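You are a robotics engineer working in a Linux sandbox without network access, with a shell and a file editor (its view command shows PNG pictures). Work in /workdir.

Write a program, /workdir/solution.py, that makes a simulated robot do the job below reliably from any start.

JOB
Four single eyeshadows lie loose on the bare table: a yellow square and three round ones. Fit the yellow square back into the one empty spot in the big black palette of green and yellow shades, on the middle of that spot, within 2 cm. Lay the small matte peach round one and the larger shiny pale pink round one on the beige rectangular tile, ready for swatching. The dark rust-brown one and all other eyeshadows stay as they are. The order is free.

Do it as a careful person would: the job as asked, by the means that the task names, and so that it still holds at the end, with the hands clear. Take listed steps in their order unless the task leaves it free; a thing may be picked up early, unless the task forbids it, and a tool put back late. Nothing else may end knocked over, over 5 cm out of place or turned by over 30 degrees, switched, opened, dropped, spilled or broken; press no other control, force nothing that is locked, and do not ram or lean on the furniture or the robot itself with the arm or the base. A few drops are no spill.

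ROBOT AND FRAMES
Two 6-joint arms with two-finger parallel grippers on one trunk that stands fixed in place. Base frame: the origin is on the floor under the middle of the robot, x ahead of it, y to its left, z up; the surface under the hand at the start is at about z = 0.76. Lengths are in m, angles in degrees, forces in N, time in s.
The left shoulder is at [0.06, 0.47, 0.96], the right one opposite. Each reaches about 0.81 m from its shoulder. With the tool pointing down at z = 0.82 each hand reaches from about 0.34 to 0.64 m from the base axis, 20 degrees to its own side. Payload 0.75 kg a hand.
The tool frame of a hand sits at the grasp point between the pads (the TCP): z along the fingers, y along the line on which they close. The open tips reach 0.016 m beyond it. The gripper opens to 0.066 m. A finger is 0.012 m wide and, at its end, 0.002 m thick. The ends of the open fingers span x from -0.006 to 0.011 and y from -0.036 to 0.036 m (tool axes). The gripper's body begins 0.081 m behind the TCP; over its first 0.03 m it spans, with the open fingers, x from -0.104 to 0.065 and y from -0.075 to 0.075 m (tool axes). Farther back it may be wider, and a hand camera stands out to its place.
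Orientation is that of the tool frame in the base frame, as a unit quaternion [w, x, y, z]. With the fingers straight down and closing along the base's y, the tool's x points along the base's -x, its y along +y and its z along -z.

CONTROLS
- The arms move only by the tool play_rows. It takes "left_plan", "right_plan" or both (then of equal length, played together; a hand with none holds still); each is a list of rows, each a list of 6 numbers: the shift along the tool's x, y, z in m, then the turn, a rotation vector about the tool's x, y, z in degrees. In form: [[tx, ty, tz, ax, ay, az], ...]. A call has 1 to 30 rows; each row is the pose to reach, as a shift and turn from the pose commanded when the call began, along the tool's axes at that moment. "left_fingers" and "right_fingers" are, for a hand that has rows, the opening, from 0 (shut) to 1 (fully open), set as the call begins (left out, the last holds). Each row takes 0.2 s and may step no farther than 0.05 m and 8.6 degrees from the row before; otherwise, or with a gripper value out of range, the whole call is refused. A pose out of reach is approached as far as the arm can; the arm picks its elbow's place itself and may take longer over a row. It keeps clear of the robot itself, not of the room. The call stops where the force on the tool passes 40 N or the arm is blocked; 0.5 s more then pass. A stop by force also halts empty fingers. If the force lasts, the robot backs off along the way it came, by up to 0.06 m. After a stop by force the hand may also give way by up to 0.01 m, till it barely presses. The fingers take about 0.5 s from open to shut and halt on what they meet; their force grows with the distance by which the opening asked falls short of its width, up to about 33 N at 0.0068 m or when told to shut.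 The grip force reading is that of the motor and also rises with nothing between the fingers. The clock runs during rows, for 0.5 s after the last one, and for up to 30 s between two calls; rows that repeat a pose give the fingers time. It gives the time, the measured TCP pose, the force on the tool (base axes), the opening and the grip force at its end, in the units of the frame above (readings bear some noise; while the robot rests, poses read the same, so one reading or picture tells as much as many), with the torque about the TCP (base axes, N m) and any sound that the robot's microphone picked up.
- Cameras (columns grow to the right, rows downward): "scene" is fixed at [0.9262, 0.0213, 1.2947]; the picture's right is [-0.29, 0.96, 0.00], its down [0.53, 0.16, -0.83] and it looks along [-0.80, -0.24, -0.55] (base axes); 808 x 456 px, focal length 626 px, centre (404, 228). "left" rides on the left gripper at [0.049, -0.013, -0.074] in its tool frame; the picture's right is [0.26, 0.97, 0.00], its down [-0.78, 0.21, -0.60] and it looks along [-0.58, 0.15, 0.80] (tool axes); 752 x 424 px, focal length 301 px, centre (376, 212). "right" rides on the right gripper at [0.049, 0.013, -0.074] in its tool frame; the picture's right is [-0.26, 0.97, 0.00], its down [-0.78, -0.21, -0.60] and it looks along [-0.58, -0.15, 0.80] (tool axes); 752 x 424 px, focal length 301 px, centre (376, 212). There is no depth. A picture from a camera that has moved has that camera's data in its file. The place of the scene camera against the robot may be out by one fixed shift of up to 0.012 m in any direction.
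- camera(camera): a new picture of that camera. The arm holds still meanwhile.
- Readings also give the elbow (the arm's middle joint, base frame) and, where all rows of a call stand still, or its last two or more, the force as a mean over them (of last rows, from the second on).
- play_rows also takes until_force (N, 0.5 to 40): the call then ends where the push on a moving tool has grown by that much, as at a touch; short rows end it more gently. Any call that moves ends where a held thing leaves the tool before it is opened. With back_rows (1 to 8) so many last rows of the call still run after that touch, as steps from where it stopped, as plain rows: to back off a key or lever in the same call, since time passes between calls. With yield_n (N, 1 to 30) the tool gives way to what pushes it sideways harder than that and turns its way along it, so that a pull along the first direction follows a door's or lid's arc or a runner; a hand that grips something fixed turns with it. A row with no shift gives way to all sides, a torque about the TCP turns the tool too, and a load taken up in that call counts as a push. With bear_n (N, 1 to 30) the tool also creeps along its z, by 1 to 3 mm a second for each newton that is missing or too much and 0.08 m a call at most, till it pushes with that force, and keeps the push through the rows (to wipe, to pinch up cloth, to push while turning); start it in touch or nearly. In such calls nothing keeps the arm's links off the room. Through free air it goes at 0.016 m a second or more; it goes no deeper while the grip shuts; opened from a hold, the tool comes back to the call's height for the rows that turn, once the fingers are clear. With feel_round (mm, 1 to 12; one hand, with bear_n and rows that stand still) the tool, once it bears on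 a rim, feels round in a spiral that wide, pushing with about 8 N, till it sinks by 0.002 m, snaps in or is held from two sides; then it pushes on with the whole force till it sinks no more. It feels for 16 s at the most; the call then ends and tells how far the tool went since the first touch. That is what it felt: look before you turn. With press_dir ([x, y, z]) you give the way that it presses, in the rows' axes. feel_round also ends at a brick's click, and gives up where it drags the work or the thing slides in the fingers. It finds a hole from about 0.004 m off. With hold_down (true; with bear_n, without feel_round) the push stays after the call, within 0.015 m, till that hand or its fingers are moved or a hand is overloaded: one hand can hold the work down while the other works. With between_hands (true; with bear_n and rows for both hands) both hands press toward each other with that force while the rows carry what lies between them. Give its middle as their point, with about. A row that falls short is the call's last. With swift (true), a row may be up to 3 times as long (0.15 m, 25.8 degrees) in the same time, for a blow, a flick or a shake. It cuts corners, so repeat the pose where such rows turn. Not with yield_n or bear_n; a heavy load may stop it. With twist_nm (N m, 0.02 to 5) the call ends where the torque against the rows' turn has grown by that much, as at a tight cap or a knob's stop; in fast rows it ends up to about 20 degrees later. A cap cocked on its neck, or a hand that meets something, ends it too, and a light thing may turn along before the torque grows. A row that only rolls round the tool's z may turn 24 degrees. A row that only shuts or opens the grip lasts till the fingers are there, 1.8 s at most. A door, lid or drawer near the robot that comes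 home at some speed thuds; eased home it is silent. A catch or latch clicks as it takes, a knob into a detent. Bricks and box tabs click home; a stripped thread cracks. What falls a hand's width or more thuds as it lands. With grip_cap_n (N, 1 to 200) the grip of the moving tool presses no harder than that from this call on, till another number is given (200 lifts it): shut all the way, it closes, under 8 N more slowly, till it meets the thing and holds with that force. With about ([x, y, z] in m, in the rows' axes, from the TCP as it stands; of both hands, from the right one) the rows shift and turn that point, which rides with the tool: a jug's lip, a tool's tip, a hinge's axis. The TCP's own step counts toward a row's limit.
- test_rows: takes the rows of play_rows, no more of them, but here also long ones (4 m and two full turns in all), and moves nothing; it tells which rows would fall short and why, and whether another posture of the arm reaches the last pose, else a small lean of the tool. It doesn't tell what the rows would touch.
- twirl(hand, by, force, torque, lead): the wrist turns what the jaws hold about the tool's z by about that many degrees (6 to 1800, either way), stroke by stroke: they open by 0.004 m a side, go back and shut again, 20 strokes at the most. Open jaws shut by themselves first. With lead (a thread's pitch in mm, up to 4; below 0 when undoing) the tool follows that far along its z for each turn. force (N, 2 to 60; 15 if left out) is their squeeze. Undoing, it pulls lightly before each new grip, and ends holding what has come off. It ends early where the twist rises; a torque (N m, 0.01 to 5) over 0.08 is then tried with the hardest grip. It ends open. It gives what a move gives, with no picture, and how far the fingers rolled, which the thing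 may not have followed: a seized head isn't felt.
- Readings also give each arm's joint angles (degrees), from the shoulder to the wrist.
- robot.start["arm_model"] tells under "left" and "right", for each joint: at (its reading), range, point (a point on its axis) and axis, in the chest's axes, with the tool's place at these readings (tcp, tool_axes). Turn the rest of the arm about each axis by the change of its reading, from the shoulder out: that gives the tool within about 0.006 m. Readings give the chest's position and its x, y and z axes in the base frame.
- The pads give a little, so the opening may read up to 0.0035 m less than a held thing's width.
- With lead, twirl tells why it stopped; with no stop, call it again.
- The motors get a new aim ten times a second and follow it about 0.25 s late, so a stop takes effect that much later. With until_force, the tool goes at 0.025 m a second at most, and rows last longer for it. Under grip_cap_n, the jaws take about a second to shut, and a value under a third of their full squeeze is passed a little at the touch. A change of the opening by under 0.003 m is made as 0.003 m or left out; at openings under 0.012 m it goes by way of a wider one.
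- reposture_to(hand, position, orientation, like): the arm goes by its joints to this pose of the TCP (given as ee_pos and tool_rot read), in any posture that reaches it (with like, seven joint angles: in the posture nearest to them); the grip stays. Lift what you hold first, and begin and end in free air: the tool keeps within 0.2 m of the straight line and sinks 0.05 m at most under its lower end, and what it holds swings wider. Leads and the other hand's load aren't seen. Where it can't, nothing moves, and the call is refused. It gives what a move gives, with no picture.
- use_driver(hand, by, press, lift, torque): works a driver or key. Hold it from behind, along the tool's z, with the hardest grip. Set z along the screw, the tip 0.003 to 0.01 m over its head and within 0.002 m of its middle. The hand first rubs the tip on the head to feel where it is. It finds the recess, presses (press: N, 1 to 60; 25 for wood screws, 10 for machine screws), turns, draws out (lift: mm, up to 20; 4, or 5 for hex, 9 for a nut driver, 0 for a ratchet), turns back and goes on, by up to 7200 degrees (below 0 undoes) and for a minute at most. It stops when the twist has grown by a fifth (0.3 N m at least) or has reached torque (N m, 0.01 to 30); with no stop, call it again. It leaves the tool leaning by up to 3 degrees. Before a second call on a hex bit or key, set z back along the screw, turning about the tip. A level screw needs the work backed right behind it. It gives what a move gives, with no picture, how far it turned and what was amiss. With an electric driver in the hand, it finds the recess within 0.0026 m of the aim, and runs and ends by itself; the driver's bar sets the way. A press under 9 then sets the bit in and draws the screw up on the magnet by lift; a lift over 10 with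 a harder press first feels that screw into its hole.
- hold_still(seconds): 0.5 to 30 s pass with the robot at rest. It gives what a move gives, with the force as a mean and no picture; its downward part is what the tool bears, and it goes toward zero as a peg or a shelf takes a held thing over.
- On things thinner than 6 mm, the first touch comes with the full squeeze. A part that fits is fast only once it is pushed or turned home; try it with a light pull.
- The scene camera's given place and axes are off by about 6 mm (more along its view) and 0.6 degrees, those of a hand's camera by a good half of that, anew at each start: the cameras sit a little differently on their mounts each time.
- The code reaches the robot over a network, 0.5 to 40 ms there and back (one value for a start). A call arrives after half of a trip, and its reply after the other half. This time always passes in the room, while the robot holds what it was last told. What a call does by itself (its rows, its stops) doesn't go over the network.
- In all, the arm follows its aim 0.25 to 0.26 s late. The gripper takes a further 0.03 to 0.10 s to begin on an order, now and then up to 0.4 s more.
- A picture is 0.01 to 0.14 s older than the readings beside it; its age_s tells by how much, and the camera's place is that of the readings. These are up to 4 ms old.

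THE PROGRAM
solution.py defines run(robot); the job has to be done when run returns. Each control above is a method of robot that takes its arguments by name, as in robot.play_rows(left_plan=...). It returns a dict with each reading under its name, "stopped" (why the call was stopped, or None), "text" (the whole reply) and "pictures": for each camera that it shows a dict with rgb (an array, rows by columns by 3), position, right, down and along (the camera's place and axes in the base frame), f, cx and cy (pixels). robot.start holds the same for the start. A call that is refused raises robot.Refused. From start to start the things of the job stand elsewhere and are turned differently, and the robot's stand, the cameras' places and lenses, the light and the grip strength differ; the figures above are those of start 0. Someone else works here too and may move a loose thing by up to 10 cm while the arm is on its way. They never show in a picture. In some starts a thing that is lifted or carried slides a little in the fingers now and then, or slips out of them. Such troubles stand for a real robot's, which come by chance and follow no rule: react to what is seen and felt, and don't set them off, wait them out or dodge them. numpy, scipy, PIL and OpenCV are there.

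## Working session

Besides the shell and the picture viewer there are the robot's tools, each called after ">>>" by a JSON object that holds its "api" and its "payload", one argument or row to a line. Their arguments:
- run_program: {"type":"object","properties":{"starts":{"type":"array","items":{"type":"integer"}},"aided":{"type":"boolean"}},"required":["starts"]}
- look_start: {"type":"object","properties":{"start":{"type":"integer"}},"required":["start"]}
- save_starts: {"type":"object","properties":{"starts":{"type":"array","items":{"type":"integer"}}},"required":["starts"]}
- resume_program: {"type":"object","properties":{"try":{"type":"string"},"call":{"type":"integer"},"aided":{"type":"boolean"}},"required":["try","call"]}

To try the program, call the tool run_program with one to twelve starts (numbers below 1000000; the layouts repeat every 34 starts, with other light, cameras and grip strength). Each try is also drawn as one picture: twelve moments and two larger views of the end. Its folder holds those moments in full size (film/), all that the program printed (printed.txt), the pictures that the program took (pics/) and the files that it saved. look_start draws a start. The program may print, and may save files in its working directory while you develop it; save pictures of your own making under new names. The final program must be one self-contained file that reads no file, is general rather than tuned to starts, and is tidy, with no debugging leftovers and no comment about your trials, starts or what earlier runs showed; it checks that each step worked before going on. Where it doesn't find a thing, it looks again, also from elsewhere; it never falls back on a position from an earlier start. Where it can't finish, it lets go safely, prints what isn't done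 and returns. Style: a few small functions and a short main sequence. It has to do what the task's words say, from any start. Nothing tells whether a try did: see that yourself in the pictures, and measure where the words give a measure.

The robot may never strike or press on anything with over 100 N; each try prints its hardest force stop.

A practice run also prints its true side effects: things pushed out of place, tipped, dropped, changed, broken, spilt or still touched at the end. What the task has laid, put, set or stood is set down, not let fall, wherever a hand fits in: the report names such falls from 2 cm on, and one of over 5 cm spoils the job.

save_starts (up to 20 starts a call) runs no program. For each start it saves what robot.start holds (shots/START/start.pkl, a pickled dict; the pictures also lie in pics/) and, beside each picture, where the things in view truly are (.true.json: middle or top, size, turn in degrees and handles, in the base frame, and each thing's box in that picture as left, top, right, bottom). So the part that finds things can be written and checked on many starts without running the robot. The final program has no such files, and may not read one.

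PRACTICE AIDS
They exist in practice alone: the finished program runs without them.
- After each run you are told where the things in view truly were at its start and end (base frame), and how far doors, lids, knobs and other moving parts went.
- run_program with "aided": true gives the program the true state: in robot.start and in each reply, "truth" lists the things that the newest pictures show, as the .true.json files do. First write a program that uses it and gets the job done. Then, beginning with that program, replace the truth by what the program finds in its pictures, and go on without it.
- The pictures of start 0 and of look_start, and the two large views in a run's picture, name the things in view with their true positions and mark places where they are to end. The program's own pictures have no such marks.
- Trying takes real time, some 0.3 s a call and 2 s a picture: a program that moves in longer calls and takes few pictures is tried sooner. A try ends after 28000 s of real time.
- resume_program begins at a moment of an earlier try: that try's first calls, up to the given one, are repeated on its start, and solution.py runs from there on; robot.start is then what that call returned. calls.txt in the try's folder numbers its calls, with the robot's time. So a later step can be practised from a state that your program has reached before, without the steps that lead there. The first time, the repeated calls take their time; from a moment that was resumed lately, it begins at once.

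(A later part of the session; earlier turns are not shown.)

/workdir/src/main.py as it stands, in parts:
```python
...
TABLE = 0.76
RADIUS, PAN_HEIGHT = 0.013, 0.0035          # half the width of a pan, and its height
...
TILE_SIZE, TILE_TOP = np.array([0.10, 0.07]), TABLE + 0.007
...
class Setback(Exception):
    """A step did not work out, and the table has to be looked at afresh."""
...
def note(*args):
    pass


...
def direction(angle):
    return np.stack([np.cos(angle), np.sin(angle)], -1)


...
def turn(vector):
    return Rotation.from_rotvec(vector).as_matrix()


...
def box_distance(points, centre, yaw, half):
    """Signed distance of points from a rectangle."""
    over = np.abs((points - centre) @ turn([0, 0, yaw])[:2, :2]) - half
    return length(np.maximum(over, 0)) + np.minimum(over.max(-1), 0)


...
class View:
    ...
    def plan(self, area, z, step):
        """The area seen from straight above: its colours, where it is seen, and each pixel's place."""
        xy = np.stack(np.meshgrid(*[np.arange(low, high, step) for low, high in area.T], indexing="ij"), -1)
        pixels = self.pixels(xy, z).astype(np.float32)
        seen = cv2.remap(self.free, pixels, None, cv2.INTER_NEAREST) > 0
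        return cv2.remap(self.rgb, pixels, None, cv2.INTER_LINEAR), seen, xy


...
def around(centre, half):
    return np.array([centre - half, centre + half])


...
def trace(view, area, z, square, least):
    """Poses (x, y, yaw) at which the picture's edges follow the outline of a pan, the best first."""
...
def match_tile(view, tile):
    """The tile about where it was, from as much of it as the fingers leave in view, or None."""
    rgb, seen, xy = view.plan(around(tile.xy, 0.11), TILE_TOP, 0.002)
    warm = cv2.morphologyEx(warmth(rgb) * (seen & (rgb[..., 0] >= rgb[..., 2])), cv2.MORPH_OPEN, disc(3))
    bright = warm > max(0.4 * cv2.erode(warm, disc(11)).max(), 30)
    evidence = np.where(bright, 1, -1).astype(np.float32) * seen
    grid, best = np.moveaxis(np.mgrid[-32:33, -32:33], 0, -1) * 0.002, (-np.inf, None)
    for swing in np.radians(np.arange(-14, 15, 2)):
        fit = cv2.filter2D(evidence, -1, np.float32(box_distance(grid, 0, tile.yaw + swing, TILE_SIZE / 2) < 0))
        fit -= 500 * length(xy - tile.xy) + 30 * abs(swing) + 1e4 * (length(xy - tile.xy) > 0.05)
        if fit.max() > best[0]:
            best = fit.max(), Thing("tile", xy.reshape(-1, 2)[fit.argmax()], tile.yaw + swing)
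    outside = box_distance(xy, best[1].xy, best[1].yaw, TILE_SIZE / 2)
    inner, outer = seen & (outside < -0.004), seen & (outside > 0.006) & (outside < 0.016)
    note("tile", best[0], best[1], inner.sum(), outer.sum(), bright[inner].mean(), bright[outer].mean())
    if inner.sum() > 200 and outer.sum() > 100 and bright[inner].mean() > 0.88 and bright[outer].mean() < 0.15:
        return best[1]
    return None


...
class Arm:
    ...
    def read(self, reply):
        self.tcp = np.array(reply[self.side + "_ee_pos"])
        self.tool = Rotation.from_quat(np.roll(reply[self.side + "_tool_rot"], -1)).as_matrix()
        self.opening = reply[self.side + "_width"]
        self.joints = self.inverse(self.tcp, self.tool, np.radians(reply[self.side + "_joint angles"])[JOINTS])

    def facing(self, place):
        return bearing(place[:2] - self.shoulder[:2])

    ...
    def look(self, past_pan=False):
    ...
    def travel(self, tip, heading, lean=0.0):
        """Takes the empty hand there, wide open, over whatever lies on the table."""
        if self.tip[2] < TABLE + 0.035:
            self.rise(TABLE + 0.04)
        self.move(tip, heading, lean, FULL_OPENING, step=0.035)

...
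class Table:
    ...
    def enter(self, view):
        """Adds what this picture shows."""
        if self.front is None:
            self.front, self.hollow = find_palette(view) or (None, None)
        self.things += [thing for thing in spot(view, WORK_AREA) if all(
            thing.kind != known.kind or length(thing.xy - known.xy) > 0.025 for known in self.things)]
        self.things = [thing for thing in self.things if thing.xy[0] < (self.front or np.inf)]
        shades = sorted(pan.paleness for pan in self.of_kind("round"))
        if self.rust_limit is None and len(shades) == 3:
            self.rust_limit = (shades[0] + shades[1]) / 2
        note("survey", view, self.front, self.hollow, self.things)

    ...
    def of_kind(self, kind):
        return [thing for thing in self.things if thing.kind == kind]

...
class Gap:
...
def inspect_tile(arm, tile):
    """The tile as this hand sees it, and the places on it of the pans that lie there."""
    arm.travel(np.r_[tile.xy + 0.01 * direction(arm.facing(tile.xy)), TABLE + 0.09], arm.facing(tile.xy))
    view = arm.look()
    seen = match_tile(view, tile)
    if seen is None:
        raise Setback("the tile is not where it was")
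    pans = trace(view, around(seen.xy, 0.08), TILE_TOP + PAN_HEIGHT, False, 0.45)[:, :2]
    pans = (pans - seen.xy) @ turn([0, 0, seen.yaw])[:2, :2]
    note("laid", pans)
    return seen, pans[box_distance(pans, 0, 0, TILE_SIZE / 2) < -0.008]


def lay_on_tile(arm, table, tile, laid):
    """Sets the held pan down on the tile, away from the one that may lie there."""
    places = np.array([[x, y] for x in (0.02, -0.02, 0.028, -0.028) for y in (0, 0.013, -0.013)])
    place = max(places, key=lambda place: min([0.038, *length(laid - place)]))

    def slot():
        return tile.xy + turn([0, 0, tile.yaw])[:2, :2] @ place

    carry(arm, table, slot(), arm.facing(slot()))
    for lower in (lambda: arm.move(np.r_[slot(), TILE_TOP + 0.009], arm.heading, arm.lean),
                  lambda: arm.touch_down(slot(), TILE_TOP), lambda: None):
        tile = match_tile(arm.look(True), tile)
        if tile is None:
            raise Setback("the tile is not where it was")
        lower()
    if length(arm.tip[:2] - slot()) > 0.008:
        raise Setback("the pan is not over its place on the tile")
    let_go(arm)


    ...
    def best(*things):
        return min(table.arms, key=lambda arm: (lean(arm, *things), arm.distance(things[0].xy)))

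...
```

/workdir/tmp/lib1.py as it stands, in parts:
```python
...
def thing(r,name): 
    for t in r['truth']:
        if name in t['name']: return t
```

View /workdir/tmp/a.png

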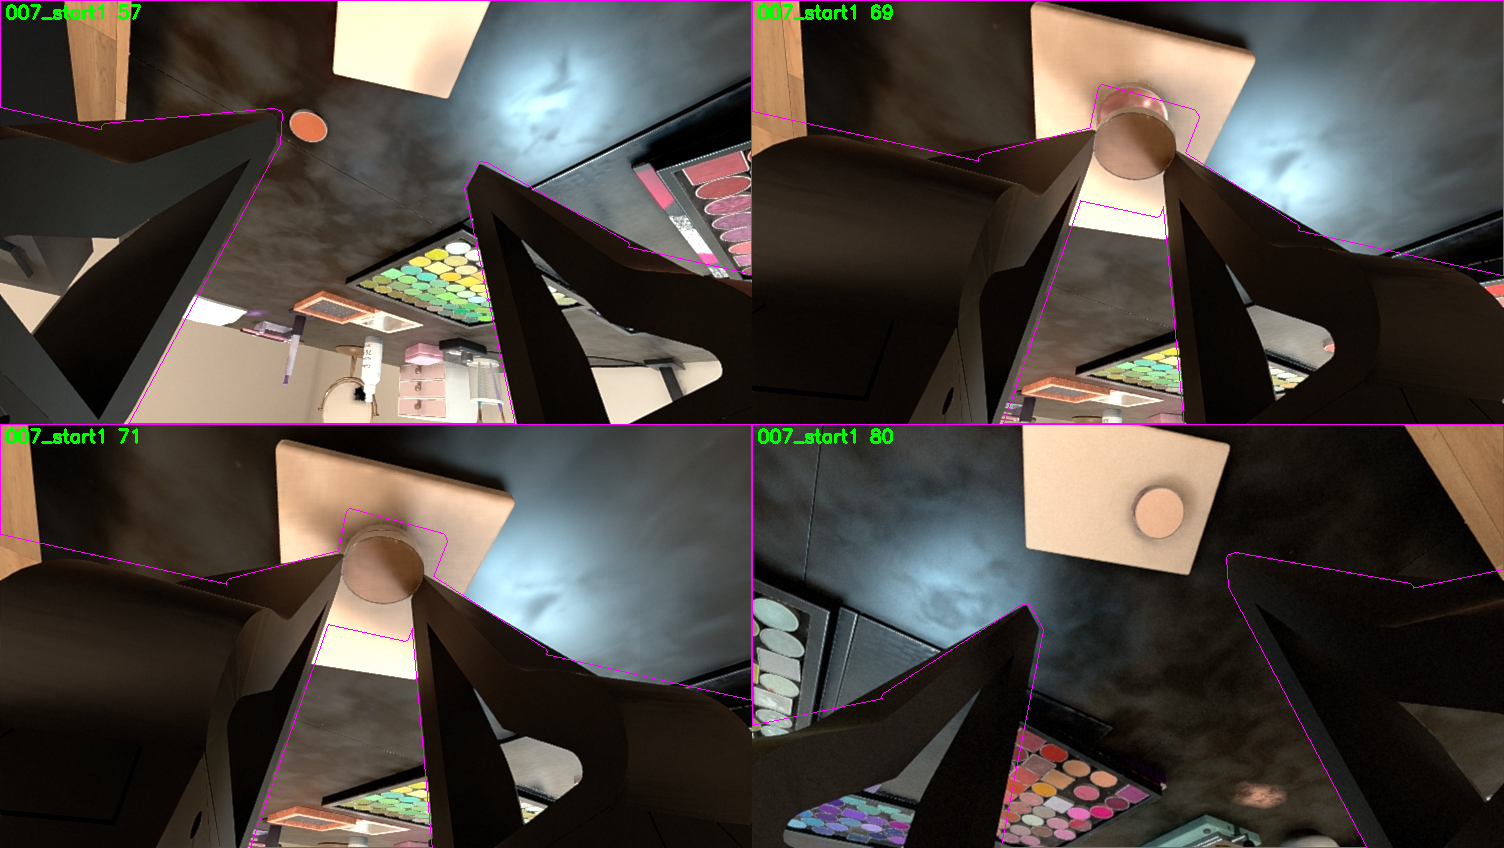

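View /workdir/tmp/b.png

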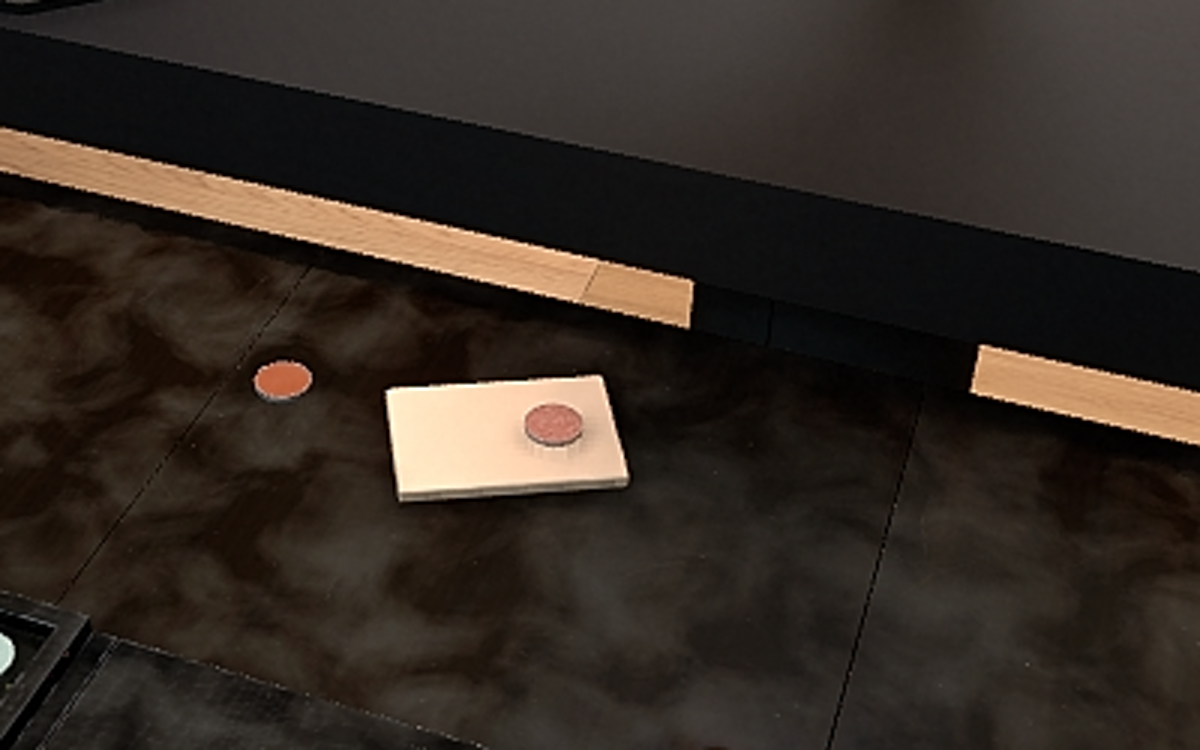

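```bash
cd /workdir && python - <<'E'
s=open('src/main.py').read()
def rep(a,b,n=1):
    global s
    assert s.count(a)==n,(a,s.count(a))
    s=s.replace(a,b)
rep('''    arm.travel(np.r_[tile.xy + 0.01 * direction(arm.facing(tile.xy)), TABLE + 0.09], arm.facing(tile.xy))
    view = arm.look()
    seen = match_tile(view, tile)
    if seen is None:
        raise Setback("the tile is not where it was")
    pans = trace(view, around(seen.xy, 0.08), TILE_TOP + PAN_HEIGHT, False, 0.45)[:, :2]
    pans = (pans - seen.xy) @ turn([0, 0, seen.yaw])[:2, :2]
    note("laid", pans)
    return seen, pans[box_distance(pans, 0, 0, TILE_SIZE / 2) < -0.008]
''','''    for back in (0.025, 0.04, 0.055):
        heading = arm.facing(tile.xy)
        arm.travel(np.r_[tile.xy - back * direction(heading), TABLE + 0.085], heading)
        view = arm.look()
        tile = match_tile(view, tile)
        _, seen, xy = view.plan(around(tile.xy, 0.07), TILE_TOP, 0.002)
        note("whole", seen[box_distance(xy, tile.xy, tile.yaw, TILE_SIZE / 2) < 0].mean())
        if seen[box_distance(xy, tile.xy, tile.yaw, TILE_SIZE / 2) < 0].mean() > 0.94:
            pans = trace(view, around(tile.xy, 0.08), TILE_TOP + PAN_HEIGHT, False, 0.45)[:, :2]
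            pans = (pans - tile.xy) @ turn([0, 0, tile.yaw])[:2, :2]
            note("laid", pans)
            return tile, pans[box_distance(pans, 0, 0, TILE_SIZE / 2) < -0.008]
    raise Setback("the tile can't be seen whole")
''')
rep('''        return best[1]
    return None
''','''        return best[1]
    raise Setback("the tile is not where it was")
''')
rep('''from as much of it as the fingers leave in view, or None."""''','''from as much of it as the fingers leave in view."""''')
rep('''        if tile is None:
            raise Setback("the tile is not where it was")
''','')
rep('''        self.things = [thing for thing in self.things if thing.xy[0] < (self.front or np.inf)]
''','''        tiles = self.of_kind("tile")
        self.things = [thing for thing in self.things if thing.xy[0] < (self.front or np.inf) and not any(
            thing.kind == "round" and box_distance(thing.xy, tile.xy, tile.yaw, TILE_SIZE / 2) < 0 for tile in tiles)]
''')
open('src/main.py','w').write(s)
E
cat src/main.py src/debug.py > solution.py; python -c "import solution"
cat > tmp/sum.py <<'E'
import sys,glob,re
for d in sorted(glob.glob(f'/workdir/runs/{sys.argv[1]}_start*'),key=lambda d:int(d.split('start')[-1])):
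    L=open(d+'/log.txt').read().splitlines(); print('==',d.split('/')[-1])
    for i,l in enumerate(L):
        if any(k in l for k in (' SETBACK',' STOP',' seated',' whole',' aside')): print(l[:170])
        if ' laid ' in l: print(L[i-1][:70], l[11:].replace('\n',' '))
E
```

```text
(no output)
```

>>> {"api": "run_program", "payload": {
  "starts": [1,5,11,12,14,22],
  "aided": true
}}

```text
start 1: the program ran to its end; ended at 112 s after 83 calls; force stops 0; side effects: none; picture: runs/008_start1/film.png
truly, at the start (base frame, m): square light lemon matte eyeshadow middle [0.298, -0.391, 0.762], turned 80.0 degrees; gap among the yellow eyeshadows top [0.531, -0.3, 0.764], turned -90.0 degrees; round peach matte eyeshadow middle [0.46, 0.034, 0.762], turned 113.0 degrees; swatch tile middle [0.31, -0.101, 0.763], turned 27.0 degrees; round salmon metallic eyeshadow middle [0.38, -0.315, 0.762], turned 110.0 degrees; round dusty rust matte eyeshadow middle [0.31, -0.21, 0.762], turned -90.0 degrees; round scarlet matte eyeshadow middle [0.521, -0.023, 0.779], turned -90.0 degrees; square brick satin eyeshadow middle [0.521, -0.05, 0.776], turned -91.0 degrees; round apricot matte eyeshadow middle [0.527, 0.005, 0.782], turned -90.0 degrees; round apricot satin eyeshadow middle [0.523, 0.034, 0.785], turned -90.0 degrees; square dusty raspberry satin eyeshadow middle [0.524, 0.07, 0.788], turned -90.0 degrees; square rosewood shimmer eyeshadow middle [0.549, -0.025, 0.779], turned -91.0 degrees; round brick satin eyeshadow middle [0.547, -0.052, 0.776], turned -90.0 degrees; square apricot matte eyeshadow middle [0.557, 0.001, 0.782], turned -91.0 degrees; round deep watermelon pink matte eyeshadow middle [0.557, 0.036, 0.785], turned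 -90.0 degrees; round burgundy metallic eyeshadow middle [0.551, 0.07, 0.788], turned -90.0 degrees
truly, at the end (base frame, m): square light lemon matte eyeshadow middle [0.53, -0.295, 0.766], turned 91.0 degrees; gap among the yellow eyeshadows top [0.531, -0.3, 0.764], turned -90.0 degrees; round peach matte eyeshadow middle [0.322, -0.124, 0.769], turned 64.0 degrees; swatch tile middle [0.311, -0.101, 0.763], turned 27.0 degrees; round salmon metallic eyeshadow middle [0.3, -0.082, 0.769], turned 144.0 degrees; release button of the pan lifter middle [0.515, -0.65, 0.88], slid to -0.0 (shut 0.0, open 0.01); magnetic pan lifter middle [0.515, -0.65, 0.822], turned -90.0 degrees; lifter stand middle [0.515, -0.65, 0.782], turned -90.0 degrees; face cloth middle [0.327, -0.827, 0.763], its own corners [[0.224, -0.72, 0.763], [0.219, -0.924, 0.763], [0.424, -0.93, 0.763], [0.43, -0.727, 0.764]], 100% lying open; nine-pan palette middle [0.535, -0.555, 0.765], turned -180.0 degrees; shader brush middle [0.525, -0.802, 0.784], turned 0.0 degrees; round olive shimmer eyeshadow middle [0.504, -0.403, 0.766], turned -90.0 degrees; brush rest middle [0.525, -0.815, 0.773], turned -90.0 degrees; nine-pan palette spine middle [0.595, -0.555, 0.761], turned to -0.0 degrees (shut 0.0, open 90.0); blending brush middle [0.525, -0.827, 0.784], turned 0.0 degrees; round khaki glitter eyeshadow middle [0.531, -0.404, 0.766], turned -90.0 degrees
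truly, parts that move: nine-pan palette spine turns from 0 (shut) to 90 (open) degrees: -0 at the start, -0 to -0 on the way, -0 at the end; release button of the pan lifter slides from 0 (shut) to 10 (open) mm: -0 at the start, -0 to -0 on the way, -0 at the end
Done.

start 5: the program ran to its end; ended at 367 s after 223 calls; force stops 0; side effects: none; picture: runs/008_start5/film.png
truly, at the start (base frame, m): square light lemon matte eyeshadow middle [0.311, -0.178, 0.762], turned 51.0 degrees; gap among the yellow eyeshadows top [0.531, -0.2, 0.764], turned -90.0 degrees; round peach matte eyeshadow middle [0.404, 0.188, 0.762], turned -57.0 degrees; swatch tile middle [0.379, 0.063, 0.763], turned 16.0 degrees; round salmon metallic eyeshadow middle [0.44, -0.169, 0.762], turned 48.0 degrees; round scarlet matte eyeshadow middle [0.521, 0.076, 0.779], turned -90.0 degrees; round apricot matte eyeshadow middle [0.527, 0.105, 0.782], turned -90.0 degrees; square brick satin eyeshadow middle [0.521, 0.05, 0.776], turned -91.0 degrees; round apricot satin eyeshadow middle [0.523, 0.134, 0.785], turned -90.0 degrees; square dusty raspberry satin eyeshadow middle [0.524, 0.17, 0.788], turned -90.0 degrees; square rosewood shimmer eyeshadow middle [0.549, 0.075, 0.779], turned -91.0 degrees; round brick satin eyeshadow middle [0.547, 0.048, 0.776], turned -90.0 degrees; square apricot matte eyeshadow middle [0.557, 0.101, 0.782], turned -91.0 degrees; round deep watermelon pink matte eyeshadow middle [0.557, 0.135, 0.785], turned -90.0 degrees; round burgundy metallic eyeshadow middle [0.551, 0.17, 0.788], turned -90.0 degrees; square deep coral satin eyeshadow middle [0.576, 0.073, 0.779], turned -91.0 degrees
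truly, at the end (base frame, m): square light lemon matte eyeshadow middle [0.531, -0.194, 0.766], turned 1.0 degrees; gap among the yellow eyeshadows top [0.531, -0.2, 0.764], turned -90.0 degrees; round peach matte eyeshadow middle [0.374, 0.08, 0.769], turned -68.0 degrees; swatch tile middle [0.378, 0.062, 0.763], turned 16.0 degrees; round salmon metallic eyeshadow middle [0.434, 0.039, 0.765], turned 68.0 degrees; recipe board middle [0.32, 0.63, 0.761], turned -90.0 degrees; release button of the pan lifter middle [0.515, -0.55, 0.88], slid to -0.0 (shut 0.0, open 0.01); face cloth middle [0.327, -0.727, 0.763], its own corners [[0.224, -0.62, 0.763], [0.219, -0.824, 0.763], [0.424, -0.83, 0.763], [0.429, -0.627, 0.764]], 100% lying open; magnetic pan lifter middle [0.515, -0.55, 0.822], turned -90.0 degrees; kitchen scale tare button middle [0.504, 0.58, 0.779], slid to -0.0 (shut 0.0, open 0.002); lifter stand middle [0.515, -0.55, 0.782], turned -90.0 degrees; shader brush middle [0.525, -0.702, 0.784], turned 0.0 degrees; brush rest middle [0.525, -0.715, 0.773], turned -90.0 degrees; blending brush middle [0.525, -0.728, 0.784], turned 0.0 degrees; mixing dish middle [0.525, 0.485, 0.775], turned -90.0 degrees; kitchen scale middle [0.59, 0.635, 0.769], turned -90.0 degrees
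truly, parts that move: release button of the pan lifter slides from 0 (shut) to 10 (open) mm: -0 at the start, -0 to -0 on the way, -0 at the end; kitchen scale tare button slides from 0 (shut) to 2 (open) mm: -0 at the start, -0 to -0 on the way, -0 at the end; nine-pan palette spine turns from 0 (shut) to 90 (open) degrees: -0 at the start, -0 to -0 on the way, -0 at the end; shuttle of the pan press slides from 0 (shut) to 60 (open) mm: 60 at the start, 60 to 60 on the way, 60 at the end; nine-pan palette lid turns from 0 (shut) to 180 (open) degrees: 180 at the start, 180 to 180 on the way, 180 at the end
Setback: stopped in row 8 (right hand): the held thing left the tool; the commanded pose is now the measured one
Setback: stopped in row 4 (right hand): the held thing left the tool; the commanded pose is now the measured one
Setback: a pale round pan was not found
Setback: a pale round pan was not found
Setback: a pale round pan was not found
Setback: a pale round pan was not found
Setback: a pale round pan was not found
Setback: a pale round pan was not found
Setback: a pale round pan was not found
Not done: True False

start 11: the program ran to its end; ended at 163 s after 125 calls; force stops 0; side effects: none; picture: runs/008_start11/film.png
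truly, at the start (base frame, m): square light lemon matte eyeshadow middle [0.38, -0.438, 0.762], turned -56.0 degrees; gap among the yellow eyeshadows top [0.531, -0.3, 0.764], turned -90.0 degrees; round peach matte eyeshadow middle [0.334, 0.005, 0.762], turned 6.0 degrees; swatch tile middle [0.327, -0.119, 0.763], turned -95.0 degrees; round salmon metallic eyeshadow middle [0.356, -0.284, 0.762], turned -22.0 degrees; round apricot satin eyeshadow middle [0.523, 0.034, 0.785], turned -90.0 degrees; round scarlet matte eyeshadow middle [0.521, -0.023, 0.779], turned -90.0 degrees; round apricot matte eyeshadow middle [0.527, 0.005, 0.782], turned -90.0 degrees; square dusty raspberry satin eyeshadow middle [0.524, 0.07, 0.788], turned -90.0 degrees; square brick satin eyeshadow middle [0.521, -0.05, 0.776], turned -91.0 degrees; square rosewood shimmer eyeshadow middle [0.549, -0.025, 0.779], turned -91.0 degrees; square apricot matte eyeshadow middle [0.557, 0.001, 0.782], turned -91.0 degrees; round burgundy metallic eyeshadow middle [0.551, 0.07, 0.788], turned -90.0 degrees; round deep watermelon pink matte eyeshadow middle [0.557, 0.036, 0.785], turned -90.0 degrees; round brick satin eyeshadow middle [0.547, -0.052, 0.776], turned -90.0 degrees; square deep coral satin eyeshadow middle [0.576, -0.027, 0.779], turned -91.0 degrees
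truly, at the end (base frame, m): square light lemon matte eyeshadow middle [0.533, -0.296, 0.766], turned -91.0 degrees; gap among the yellow eyeshadows top [0.531, -0.3, 0.764], turned -90.0 degrees; round peach matte eyeshadow middle [0.31, -0.116, 0.769], turned 2.0 degrees; swatch tile middle [0.329, -0.12, 0.763], turned -94.0 degrees; round salmon metallic eyeshadow middle [0.346, -0.122, 0.769], turned -5.0 degrees; release button of the pan lifter middle [0.515, -0.65, 0.88], slid to -0.0 (shut 0.0, open 0.01); recipe board middle [0.32, 0.53, 0.761], turned -90.0 degrees; rubber stamp middle [0.415, 0.48, 0.799], turned -90.0 degrees; magnetic pan lifter middle [0.515, -0.65, 0.822], turned -90.0 degrees; lifter stand middle [0.515, -0.65, 0.782], turned -90.0 degrees; kitchen scale tare button middle [0.504, 0.48, 0.779], slid to -0.0 (shut 0.0, open 0.002); face cloth middle [0.327, -0.827, 0.763], its own corners [[0.224, -0.72, 0.763], [0.219, -0.924, 0.763], [0.424, -0.93, 0.763], [0.43, -0.727, 0.764]], 100% lying open; nine-pan palette middle [0.535, -0.555, 0.765], turned -180.0 degrees; shader brush middle [0.525, -0.802, 0.784], turned 0.0 degrees; kitchen scale middle [0.59, 0.535, 0.769], turned -90.0 degrees; brush rest middle [0.525, -0.815, 0.773], turned -90.0 degrees
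truly, parts that move: kitchen scale tare button slides from 0 (shut) to 2 (open) mm: -0 at the start, -0 to -0 on the way, -0 at the end; nine-pan palette spine turns from 0 (shut) to 90 (open) degrees: -0 at the start, -0 to -0 on the way, -0 at the end; release button of the pan lifter slides from 0 (shut) to 10 (open) mm: -0 at the start, -0 to -0 on the way, -0 at the end
Setback: the pan is not where it was
Setback: the square is not to be seen
Setback: stopped in row 4 (right hand): the held thing left the tool; the commanded pose is now the measured one
Setback: the square is not to be seen
Done.

start 12: the program ran to its end; ended at 139 s after 103 calls; force stops 0; side effects: none; picture: runs/008_start12/film.png
truly, at the start (base frame, m): square light lemon matte eyeshadow middle [0.341, -0.268, 0.762], turned 27.0 degrees; gap among the yellow eyeshadows top [0.531, -0.3, 0.764], turned -90.0 degrees; round peach matte eyeshadow middle [0.393, 0.078, 0.762], turned -100.0 degrees; swatch tile middle [0.367, -0.135, 0.763], turned -134.0 degrees; round salmon metallic eyeshadow middle [0.373, -0.354, 0.762], turned 146.0 degrees; round olive shimmer eyeshadow middle [0.504, -0.403, 0.766], turned -90.0 degrees; round olive satin eyeshadow middle [0.507, -0.376, 0.766], turned -90.0 degrees; square fern green matte eyeshadow middle [0.503, -0.35, 0.766], turned -90.0 degrees; round khaki glitter eyeshadow middle [0.531, -0.404, 0.766], turned -90.0 degrees; round apricot satin eyeshadow middle [0.523, 0.034, 0.785], turned -90.0 degrees; square dusty raspberry satin eyeshadow middle [0.524, 0.07, 0.788], turned -90.0 degrees; round apricot matte eyeshadow middle [0.527, 0.005, 0.782], turned -90.0 degrees; round scarlet matte eyeshadow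 middle [0.521, -0.023, 0.779], turned -90.0 degrees; square moss matte eyeshadow middle [0.537, -0.376, 0.766], turned -81.0 degrees; round jade satin eyeshadow middle [0.513, -0.323, 0.766], turned -90.0 degrees; round leaf green satin eyeshadow middle [0.53, -0.349, 0.766], turned -90.0 degrees
truly, at the end (base frame, m): square light lemon matte eyeshadow middle [0.529, -0.295, 0.766], turned 0.0 degrees; gap among the yellow eyeshadows top [0.531, -0.3, 0.764], turned -90.0 degrees; round peach matte eyeshadow middle [0.382, -0.149, 0.769], turned -136.0 degrees; swatch tile middle [0.367, -0.135, 0.763], turned -134.0 degrees; round salmon metallic eyeshadow middle [0.356, -0.12, 0.769], turned 175.0 degrees; release button of the pan lifter middle [0.515, -0.65, 0.88], slid to -0.0 (shut 0.0, open 0.01); recipe board middle [0.32, 0.53, 0.761], turned -90.0 degrees; magnetic pan lifter middle [0.515, -0.65, 0.822], turned -90.0 degrees; lifter stand middle [0.515, -0.65, 0.782], turned -90.0 degrees; face cloth middle [0.327, -0.827, 0.763], its own corners [[0.224, -0.72, 0.763], [0.219, -0.924, 0.763], [0.424, -0.93, 0.763], [0.43, -0.727, 0.764]], 100% lying open; nine-pan palette middle [0.535, -0.555, 0.765], turned -180.0 degrees; shader brush middle [0.525, -0.802, 0.784], turned 0.0 degrees; brush rest middle [0.525, -0.815, 0.773], turned -90.0 degrees; round olive shimmer eyeshadow middle [0.504, -0.403, 0.766], turned -90.0 degrees; blending brush middle [0.525, -0.827, 0.784], turned 0.0 degrees; nine-pan palette spine middle [0.595, -0.555, 0.761], turned to -0.0 degrees (shut 0.0, open 90.0)
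truly, parts that move: release button of the pan lifter slides from 0 (shut) to 10 (open) mm: -0 at the start, -0 to -0 on the way, -0 at the end; kitchen scale tare button slides from 0 (shut) to 2 (open) mm: -0 at the start, -0 to -0 on the way, -0 at the end; nine-pan palette spine turns from 0 (shut) to 90 (open) degrees: -0 at the start, -0 to -0 on the way, -0 at the end
Done.

start 14: the program ran to its end; ended at 120 s after 89 calls; force stops 0; side effects: none; picture: runs/008_start14/film.png
truly, at the start (base frame, m): square light lemon matte eyeshadow middle [0.3, -0.142, 0.762], turned 119.0 degrees; gap among the yellow eyeshadows top [0.531, -0.2, 0.764], turned -90.0 degrees; round peach matte eyeshadow middle [0.445, 0.037, 0.762], turned -123.0 degrees; swatch tile middle [0.366, -0.034, 0.763], turned 180.0 degrees; round salmon metallic eyeshadow middle [0.365, -0.113, 0.762], turned 78.0 degrees; square fern green matte eyeshadow middle [0.503, -0.25, 0.766], turned -90.0 degrees; round olive satin eyeshadow middle [0.507, -0.276, 0.766], turned -90.0 degrees; round olive shimmer eyeshadow middle [0.504, -0.303, 0.766], turned -90.0 degrees; round jade satin eyeshadow middle [0.513, -0.223, 0.766], turned -90.0 degrees; round leaf green satin eyeshadow middle [0.53, -0.249, 0.766], turned -90.0 degrees; round mustard satin eyeshadow middle [0.503, -0.198, 0.766], turned -90.0 degrees; round khaki glitter eyeshadow middle [0.531, -0.304, 0.766], turned -90.0 degrees; square moss matte eyeshadow middle [0.537, -0.276, 0.766], turned -81.0 degrees; round jade satin eyeshadow middle [0.54, -0.223, 0.766], turned -90.0 degrees; round chartreuse shimmer eyeshadow middle [0.503, -0.172, 0.766], turned -90.0 degrees; round fern green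 satin eyeshadow middle [0.557, -0.252, 0.766], turned -90.0 degrees
truly, at the end (base frame, m): square light lemon matte eyeshadow middle [0.53, -0.195, 0.766], turned 91.0 degrees; gap among the yellow eyeshadows top [0.531, -0.2, 0.764], turned -90.0 degrees; round peach matte eyeshadow middle [0.364, -0.056, 0.769], turned -134.0 degrees; swatch tile middle [0.364, -0.035, 0.763], turned 179.0 degrees; round salmon metallic eyeshadow middle [0.366, -0.014, 0.769], turned 86.0 degrees; rubber stamp middle [0.415, 0.58, 0.799], turned -90.0 degrees; recipe board middle [0.32, 0.63, 0.761], turned -90.0 degrees; release button of the pan lifter middle [0.515, -0.55, 0.88], slid to -0.0 (shut 0.0, open 0.01); face cloth middle [0.327, -0.727, 0.763], its own corners [[0.224, -0.62, 0.763], [0.219, -0.824, 0.763], [0.424, -0.83, 0.763], [0.43, -0.627, 0.764]], 100% lying open; magnetic pan lifter middle [0.515, -0.55, 0.822], turned -90.0 degrees; kitchen scale tare button middle [0.504, 0.58, 0.779], slid to -0.0 (shut 0.0, open 0.002); lifter stand middle [0.515, -0.55, 0.782], turned -90.0 degrees; shader brush middle [0.525, -0.702, 0.784], turned 0.0 degrees; brush rest middle [0.525, -0.715, 0.773], turned -90.0 degrees; blending brush middle [0.525, -0.727, 0.784], turned 0.0 degrees; mixing dish middle [0.525, 0.485, 0.775], turned -90.0 degrees
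truly, parts that move: kitchen scale tare button slides from 0 (shut) to 2 (open) mm: -0 at the start, -0 to -0 on the way, -0 at the end; shuttle of the pan press slides from 0 (shut) to 60 (open) mm: 60 at the start, 60 to 60 on the way, 60 at the end; ram of the pan press slides from 0 (shut) to 29 (open) mm: 0 at the start, 0 to 0 on the way, 0 at the end; nine-pan palette lid turns from 0 (shut) to 180 (open) degrees: 180 at the start, 180 to 180 on the way, 180 at the end; release button of the pan lifter slides from 0 (shut) to 10 (open) mm: -0 at the start, -0 to -0 on the way, -0 at the end
Setback: the pan is not where it was
Done.

start 22: the program ran to its end; ended at 160 s after 118 calls; force stops 0; side effects: none; picture: runs/008_start22/film.png
truly, at the start (base frame, m): square light lemon matte eyeshadow middle [0.403, -0.238, 0.762], turned 71.0 degrees; gap among the yellow eyeshadows top [0.581, -0.3, 0.764], turned -90.0 degrees; round peach matte eyeshadow middle [0.469, 0.071, 0.762], turned -28.0 degrees; swatch tile middle [0.348, -0.141, 0.763], turned 111.0 degrees; round salmon metallic eyeshadow middle [0.391, -0.278, 0.762], turned 117.0 degrees; round olive shimmer eyeshadow middle [0.554, -0.403, 0.766], turned -90.0 degrees; square fern green matte eyeshadow middle [0.553, -0.35, 0.766], turned -90.0 degrees; round olive satin eyeshadow middle [0.557, -0.376, 0.766], turned -90.0 degrees; round dusty rust matte eyeshadow middle [0.36, -0.21, 0.762], turned -90.0 degrees; round jade satin eyeshadow middle [0.563, -0.323, 0.766], turned -90.0 degrees; round mustard satin eyeshadow middle [0.553, -0.298, 0.766], turned -90.0 degrees; round khaki glitter eyeshadow middle [0.581, -0.404, 0.766], turned -90.0 degrees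; round leaf green satin eyeshadow middle [0.58, -0.349, 0.766], turned -90.0 degrees; round chartreuse shimmer eyeshadow middle [0.553, -0.272, 0.766], turned -90.0 degrees; square moss matte eyeshadow middle [0.587, -0.376, 0.766], turned -81.0 degrees; round jade satin eyeshadow middle [0.59, -0.323, 0.766], turned -90.0 degrees
truly, at the end (base frame, m): square light lemon matte eyeshadow middle [0.581, -0.297, 0.766], turned -1.0 degrees; gap among the yellow eyeshadows top [0.581, -0.3, 0.764], turned -90.0 degrees; round peach matte eyeshadow middle [0.33, -0.148, 0.769], turned -53.0 degrees; swatch tile middle [0.348, -0.141, 0.763], turned 111.0 degrees; round salmon metallic eyeshadow middle [0.367, -0.133, 0.769], turned 135.0 degrees; recipe board middle [0.37, 0.53, 0.761], turned -90.0 degrees; release button of the pan lifter middle [0.565, -0.65, 0.88], slid to -0.0 (shut 0.0, open 0.01); rubber stamp middle [0.465, 0.48, 0.799], turned -90.0 degrees; magnetic pan lifter middle [0.565, -0.65, 0.822], turned -90.0 degrees; face cloth middle [0.377, -0.827, 0.763], its own corners [[0.274, -0.72, 0.763], [0.269, -0.924, 0.763], [0.474, -0.93, 0.763], [0.48, -0.727, 0.764]], 100% lying open; lifter stand middle [0.565, -0.65, 0.782], turned -90.0 degrees; kitchen scale tare button middle [0.554, 0.48, 0.779], slid to -0.0 (shut 0.0, open 0.002); nine-pan palette middle [0.585, -0.555, 0.765], turned -180.0 degrees; shader brush middle [0.575, -0.802, 0.784], turned 0.0 degrees; round olive shimmer eyeshadow middle [0.554, -0.403, 0.766], turned -90.0 degrees; brush rest middle [0.575, -0.815, 0.773], turned -90.0 degrees
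truly, parts that move: kitchen scale tare button slides from 0 (shut) to 2 (open) mm: -0 at the start, -0 to -0 on the way, -0 at the end; nine-pan palette spine turns from 0 (shut) to 90 (open) degrees: -0 at the start, -0 to -0 on the way, -0 at the end; release button of the pan lifter slides from 0 (shut) to 10 (open) mm: -0 at the start, -0 to -0 on the way, -0 at the end
Setback: the pan is not where it was
Done.
```

```bash
cd /workdir && python tmp/sum.py 008 | grep -v "was not found" | cut -c1-150; grep -v " look " runs/008_start5/log.txt | awk '/STOP/{for(i=n-7;i<n;i++)print a[i]; print; c=6; next} c>0{print;c--} {a[n++]=$0}' | cut -c1-200
```

```text
== 008_start1
 28   35.2 seated [-0.1845  0.1602] -0.4886 -0.8516 0.0189
 32   43.8 whole 0.9897
 32   43.8 trace [0.3351 0.3227 0.3131 0.3128 0.3035] laid []
 57   76.1 whole 0.9156
 59   77.4 whole 1.0000
 59   77.4 trace [0.7985 0.4367 0.4222 0.388  0.3152] laid [[0.0231 0.0017]]
 82  107.8 whole 1.0000
 82  107.8 trace [0.8589 0.7561 0.3912 0.3826 0.3526] laid [[ 0.0214  0.0019]
== 008_start5
 38   42.6 seated [-0.0357  0.4552] 90.2986 -0.9907 0.0189
 42   52.6 whole 0.9994
 42   52.6 trace [0.4496 0.3798 0.3676 0.3331 0.3285] laid []
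 54   67.5 STOP stopped in row 8 (right hand): the held thing left the tool; the commanded pose is now the measured one clock: 67.5 | left_ee_pos: [0.
 54   67.5 SETBACK stopped in row 8 (right hand): the held thing left the tool; the commanded pose is now the measured one
 59   78.7 whole 1.0000
 59   78.7 trace [0.4466 0.3552 0.3415 0.3385 0.3283] laid []
 71   91.9 STOP stopped in row 4 (right hand): the held thing left the tool; the commanded pose is now the measured one clock: 91.9 | left_ee_pos: [0.
 71   91.9 SETBACK stopped in row 4 (right hand): the held thing left the tool; the commanded pose is now the measured one
 76  102.4 whole 1.0000
 76  102.4 trace [0.6711 0.3962 0.3376 0.3318 0.3283] laid [[-0.0374 -0.0436]]
100  129.9 whole 1.0000
100  129.9 trace [0.6489 0.6471 0.4119 0.3794 0.3758] laid [[-0.0356 -0.044 ]
118  164.4 whole 1.0000
118  164.4 trace [0.694  0.6158 0.4381 0.3944 0.3673] laid [[ 0.0198  0.0006]
136  198.8 whole 1.0000
136  198.8 trace [0.6552 0.6507 0.4039 0.3849 0.3699] laid [[ 0.0193  0.0007]
154  233.5 whole 1.0000
154  233.5 trace [0.6729 0.6418 0.4137 0.3774 0.3633] laid [[ 0.0188  0.0009]
172  268.2 whole 1.0000
172  268.2 trace [0.6515 0.6336 0.4127 0.3705 0.363 ] laid [[ 0.0193  0.0007]
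190  302.7 whole 1.0000
190  302.7 trace [0.672  0.6421 0.4148 0.3774 0.3758] laid [[ 0.0193  0.0007]
208  337.3 whole 1.0000
208  337.3 trace [0.673  0.6382 0.4374 0.3918 0.3777] laid [[ 0.0199  0.0011]
== 008_start11
 11   17.9 SETBACK the pan is not where it was
 27   36.0 SETBACK the square is not to be seen
 30   39.4 aside [ 0.42 -0.3 ] 0.0000
 48   63.5 STOP stopped in row 4 (right hand): the held thing left the tool; the commanded pose is now the measured one clock: 63.5 | left_ee_pos: [0.
 48   63.5 SETBACK stopped in row 4 (right hand): the held thing left the tool; the commanded pose is now the measured one
 65   83.5 SETBACK the square is not to be seen
 66   85.5 STOP stopped in row 2 (right hand): the held thing left the tool; the commanded pose is now the measured one clock: 85.5 | left_ee_pos: [0.
 71   93.7 seated [ 1.2896 -1.1995] 89.6746 0.0423 0.0261
 73   95.5 seated [ 1.5074 -1.2505] 89.5875 -0.3633 0.0262
 77  104.0 whole 0.9857
 77  104.0 trace [0.484  0.3801 0.3468 0.3462 0.343 ] laid [[0.0268 0.0468]]
100  130.4 whole 0.9920
100  130.4 trace [0.7597 0.4406 0.3881 0.3543 0.3518] laid [[ 0.0187 -0.0009]]
124  159.2 whole 0.9909
124  159.2 trace [0.7731 0.7206 0.4365 0.379  0.3786] laid [[ 0.0188 -0.0019]
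== 008_start12
 27   33.2 seated [-1.4575  0.3696] -0.3280 -0.9822 0.0228
 31   41.8 whole 1.0000
 31   41.8 trace [0.3723 0.356  0.3549 0.3424 0.336 ] laid []
 55   72.0 whole 1.0000
 55   72.0 trace [0.8011 0.3731 0.3622 0.3587 0.3384] laid [[ 0.0179 -0.0028]]
 69   90.5 aside [0.28 0.  ] 0.0000
 77  105.6 whole 1.0000
 77  105.6 trace [0.8142 0.3744 0.3688 0.3569 0.3263] laid [[ 0.0179 -0.0028]]
102  135.2 whole 1.0000
102  135.2 trace [0.7874 0.7768 0.4134 0.3968 0.3848] laid [[-0.0223 -0.0005]
== 008_start14
 11   18.3 SETBACK the pan is not where it was
 36   48.8 seated [-0.3112  0.4383] -0.0268 -0.8426 0.0127
 40   58.1 whole 0.9623
 40   58.1 trace [0.6379 0.504  0.3729 0.309  0.3067] laid [[ 0.0685 -0.0725]
 63   85.9 whole 0.9703
 63   85.9 trace [0.7628 0.4724 0.4595 0.4143 0.3891] laid <3>
 88  115.1 whole 0.9691
 88  115.1 trace [0.8088 0.793  0.4042 0.3758 0.3475] laid [[-0.023  -0.0005]
== 008_start22
 11   19.8 SETBACK the pan is not where it was
 35   50.3 seated [-0.2869 -2.1912] 89.5609 -0.7033 0.0138
 39   58.6 whole 0.9966
 39   58.6 trace [0.8506 0.4079 0.4047 0.3651 0.3343] laid [[-0.0146 -0.0676]]
 64   87.3 whole 1.0000
 64   87.3 trace [0.8824 0.8317 0.4033 0.3867 0.3841] laid [[-0.0137 -0.0674]
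 83  110.7 aside [0.28 0.  ] 0.1405
 85  112.0 aside [ 0.34 -0.01] 0.0000
 94  129.0 whole 0.9989
 94  129.0 trace [0.8827 0.8112 0.4189 0.3997 0.3909] laid [[-0.0137 -0.0668]
117  155.9 whole 1.0000
117  155.9 trace [0.9075 0.8393 0.8333 0.4122 0.4034] laid <3>
 50   59.2 under -1.8005 0.7486 0.7605
           truth mon metallic [0.441, -0.17, 0.762] 47.0
 51   61.9 fingers right 0 0.0250 F [-5.5, -2.7, 5.0]
           truth mon metallic [0.441, -0.171, 0.787] 47.0
 52   63.1 move right [ 0.4446 -0.1617  0.786 ] [39.1639  6.    ] err [-0.771  -1.191   0.3546] w 0.0250 F [-0.6, -2.2, -8.9]
           truth mon metallic [0.428, -0.168, 0.786] 58.0
 53   64.4 move right [ 0.43  -0.16   0.786] [50.0222  6.    ] err [ 0.5864  1.7189 -0.3357] w 0.0250 F [13.4, 10.0, -7.6]
 54   67.5 STOP stopped in row 8 (right hand): the held thing left the tool; the commanded pose is now the measured one clock: 67.5 | left_ee_pos: [0.3192, 0.6195, 0.992] | left_tool_rot: [0.003, -0.0
           truth mon metallic [0.401, -0.049, 0.762] 59.0
 54   67.5 SETBACK stopped in row 8 (right hand): the held thing left the tool; the commanded pose is now the measured one
 55   68.7 move right [0.3892 0.0079 0.82  ] [60.8804 13.    ] err [1.3923 0.4865 0.6194] w 0.0418 F [13.0, 19.1, -4.5]
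 56   73.2 move right [ 0.32 -0.62  0.98] [0. 0.] err [-3.3395  4.4918 -5.6105] w 0.0658 F [-8.8, 7.2, -4.5]
 57   73.2 survey view 0.4780 [ 0.516 -0.204] [round(0.2925,-0.1125,-18,0.30) round(0.3850,-0.0495,16,0.55) tile(0.3610,0.0643,106,1.00) round(0.3875,0.1915,-4,0.69)]
 58   78.7 move right [0.3487 0.0426 0.845 ] [60.6103  1.    ] err [-3.0083  1.0613  5.5852] w 0.0658 F [-14.3, -25.6, -0.8]
 67   84.7 under -1.4596 0.2203 0.7606
           truth mon metallic [0.398, -0.047, 0.762] 58.0
 68   87.3 fingers right 0 0.0250 F [-3.1, -1.7, 6.6]
           truth mon metallic [0.401, -0.047, 0.786] 58.0
 69   88.4 move right [ 0.3978 -0.0378  0.786 ] [52.3046  5.    ] err [ 2.283  -0.3144 -1.101 ] w 0.0250 F [0.9, 0.7, -7.9]
           truth mon metallic [0.439, 0.022, 0.788] 62.0
 70   89.9 move right [0.44  0.03  0.786] [56.5925 10.    ] err [-2.1345  0.9673  1.6781] w 0.0250 F [-19.2, -23.7, 1.9]
 71   91.9 STOP stopped in row 4 (right hand): the held thing left the tool; the commanded pose is now the measured one clock: 91.9 | left_ee_pos: [0.3192, 0.6196, 0.9915] | left_tool_rot: [0.003, -0.
           truth mon metallic [0.434, 0.039, 0.765] 67.0
 71   91.9 SETBACK stopped in row 4 (right hand): the held thing left the tool; the commanded pose is now the measured one
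 72   93.1 move right [0.3873 0.0753 0.82  ] [60.8804 13.    ] err [-0.6836  0.8125 -2.0654] w 0.0418 F [-1.4, 1.5, -6.9]
 73   98.0 move right [ 0.32 -0.62  0.98] [0. 0.] err [-0.4633  1.4809 -7.2427] w 0.0658 F [-8.6, 7.5, -5.1]
 74   98.0 survey view 0.4780 [ 0.516 -0.204] [round(0.2925,-0.1125,-18,0.30) round(0.3875,0.1915,-4,0.69) tile(0.3604,0.0642,106,1.00)]
 75  102.4 move left [0.3455 0.0843 0.845 ] [-53.4711   0.    ] err [ 0.8568 -2.3882  7.4037] w 0.0660 F [-9.5, 14.2, 0.0]
```

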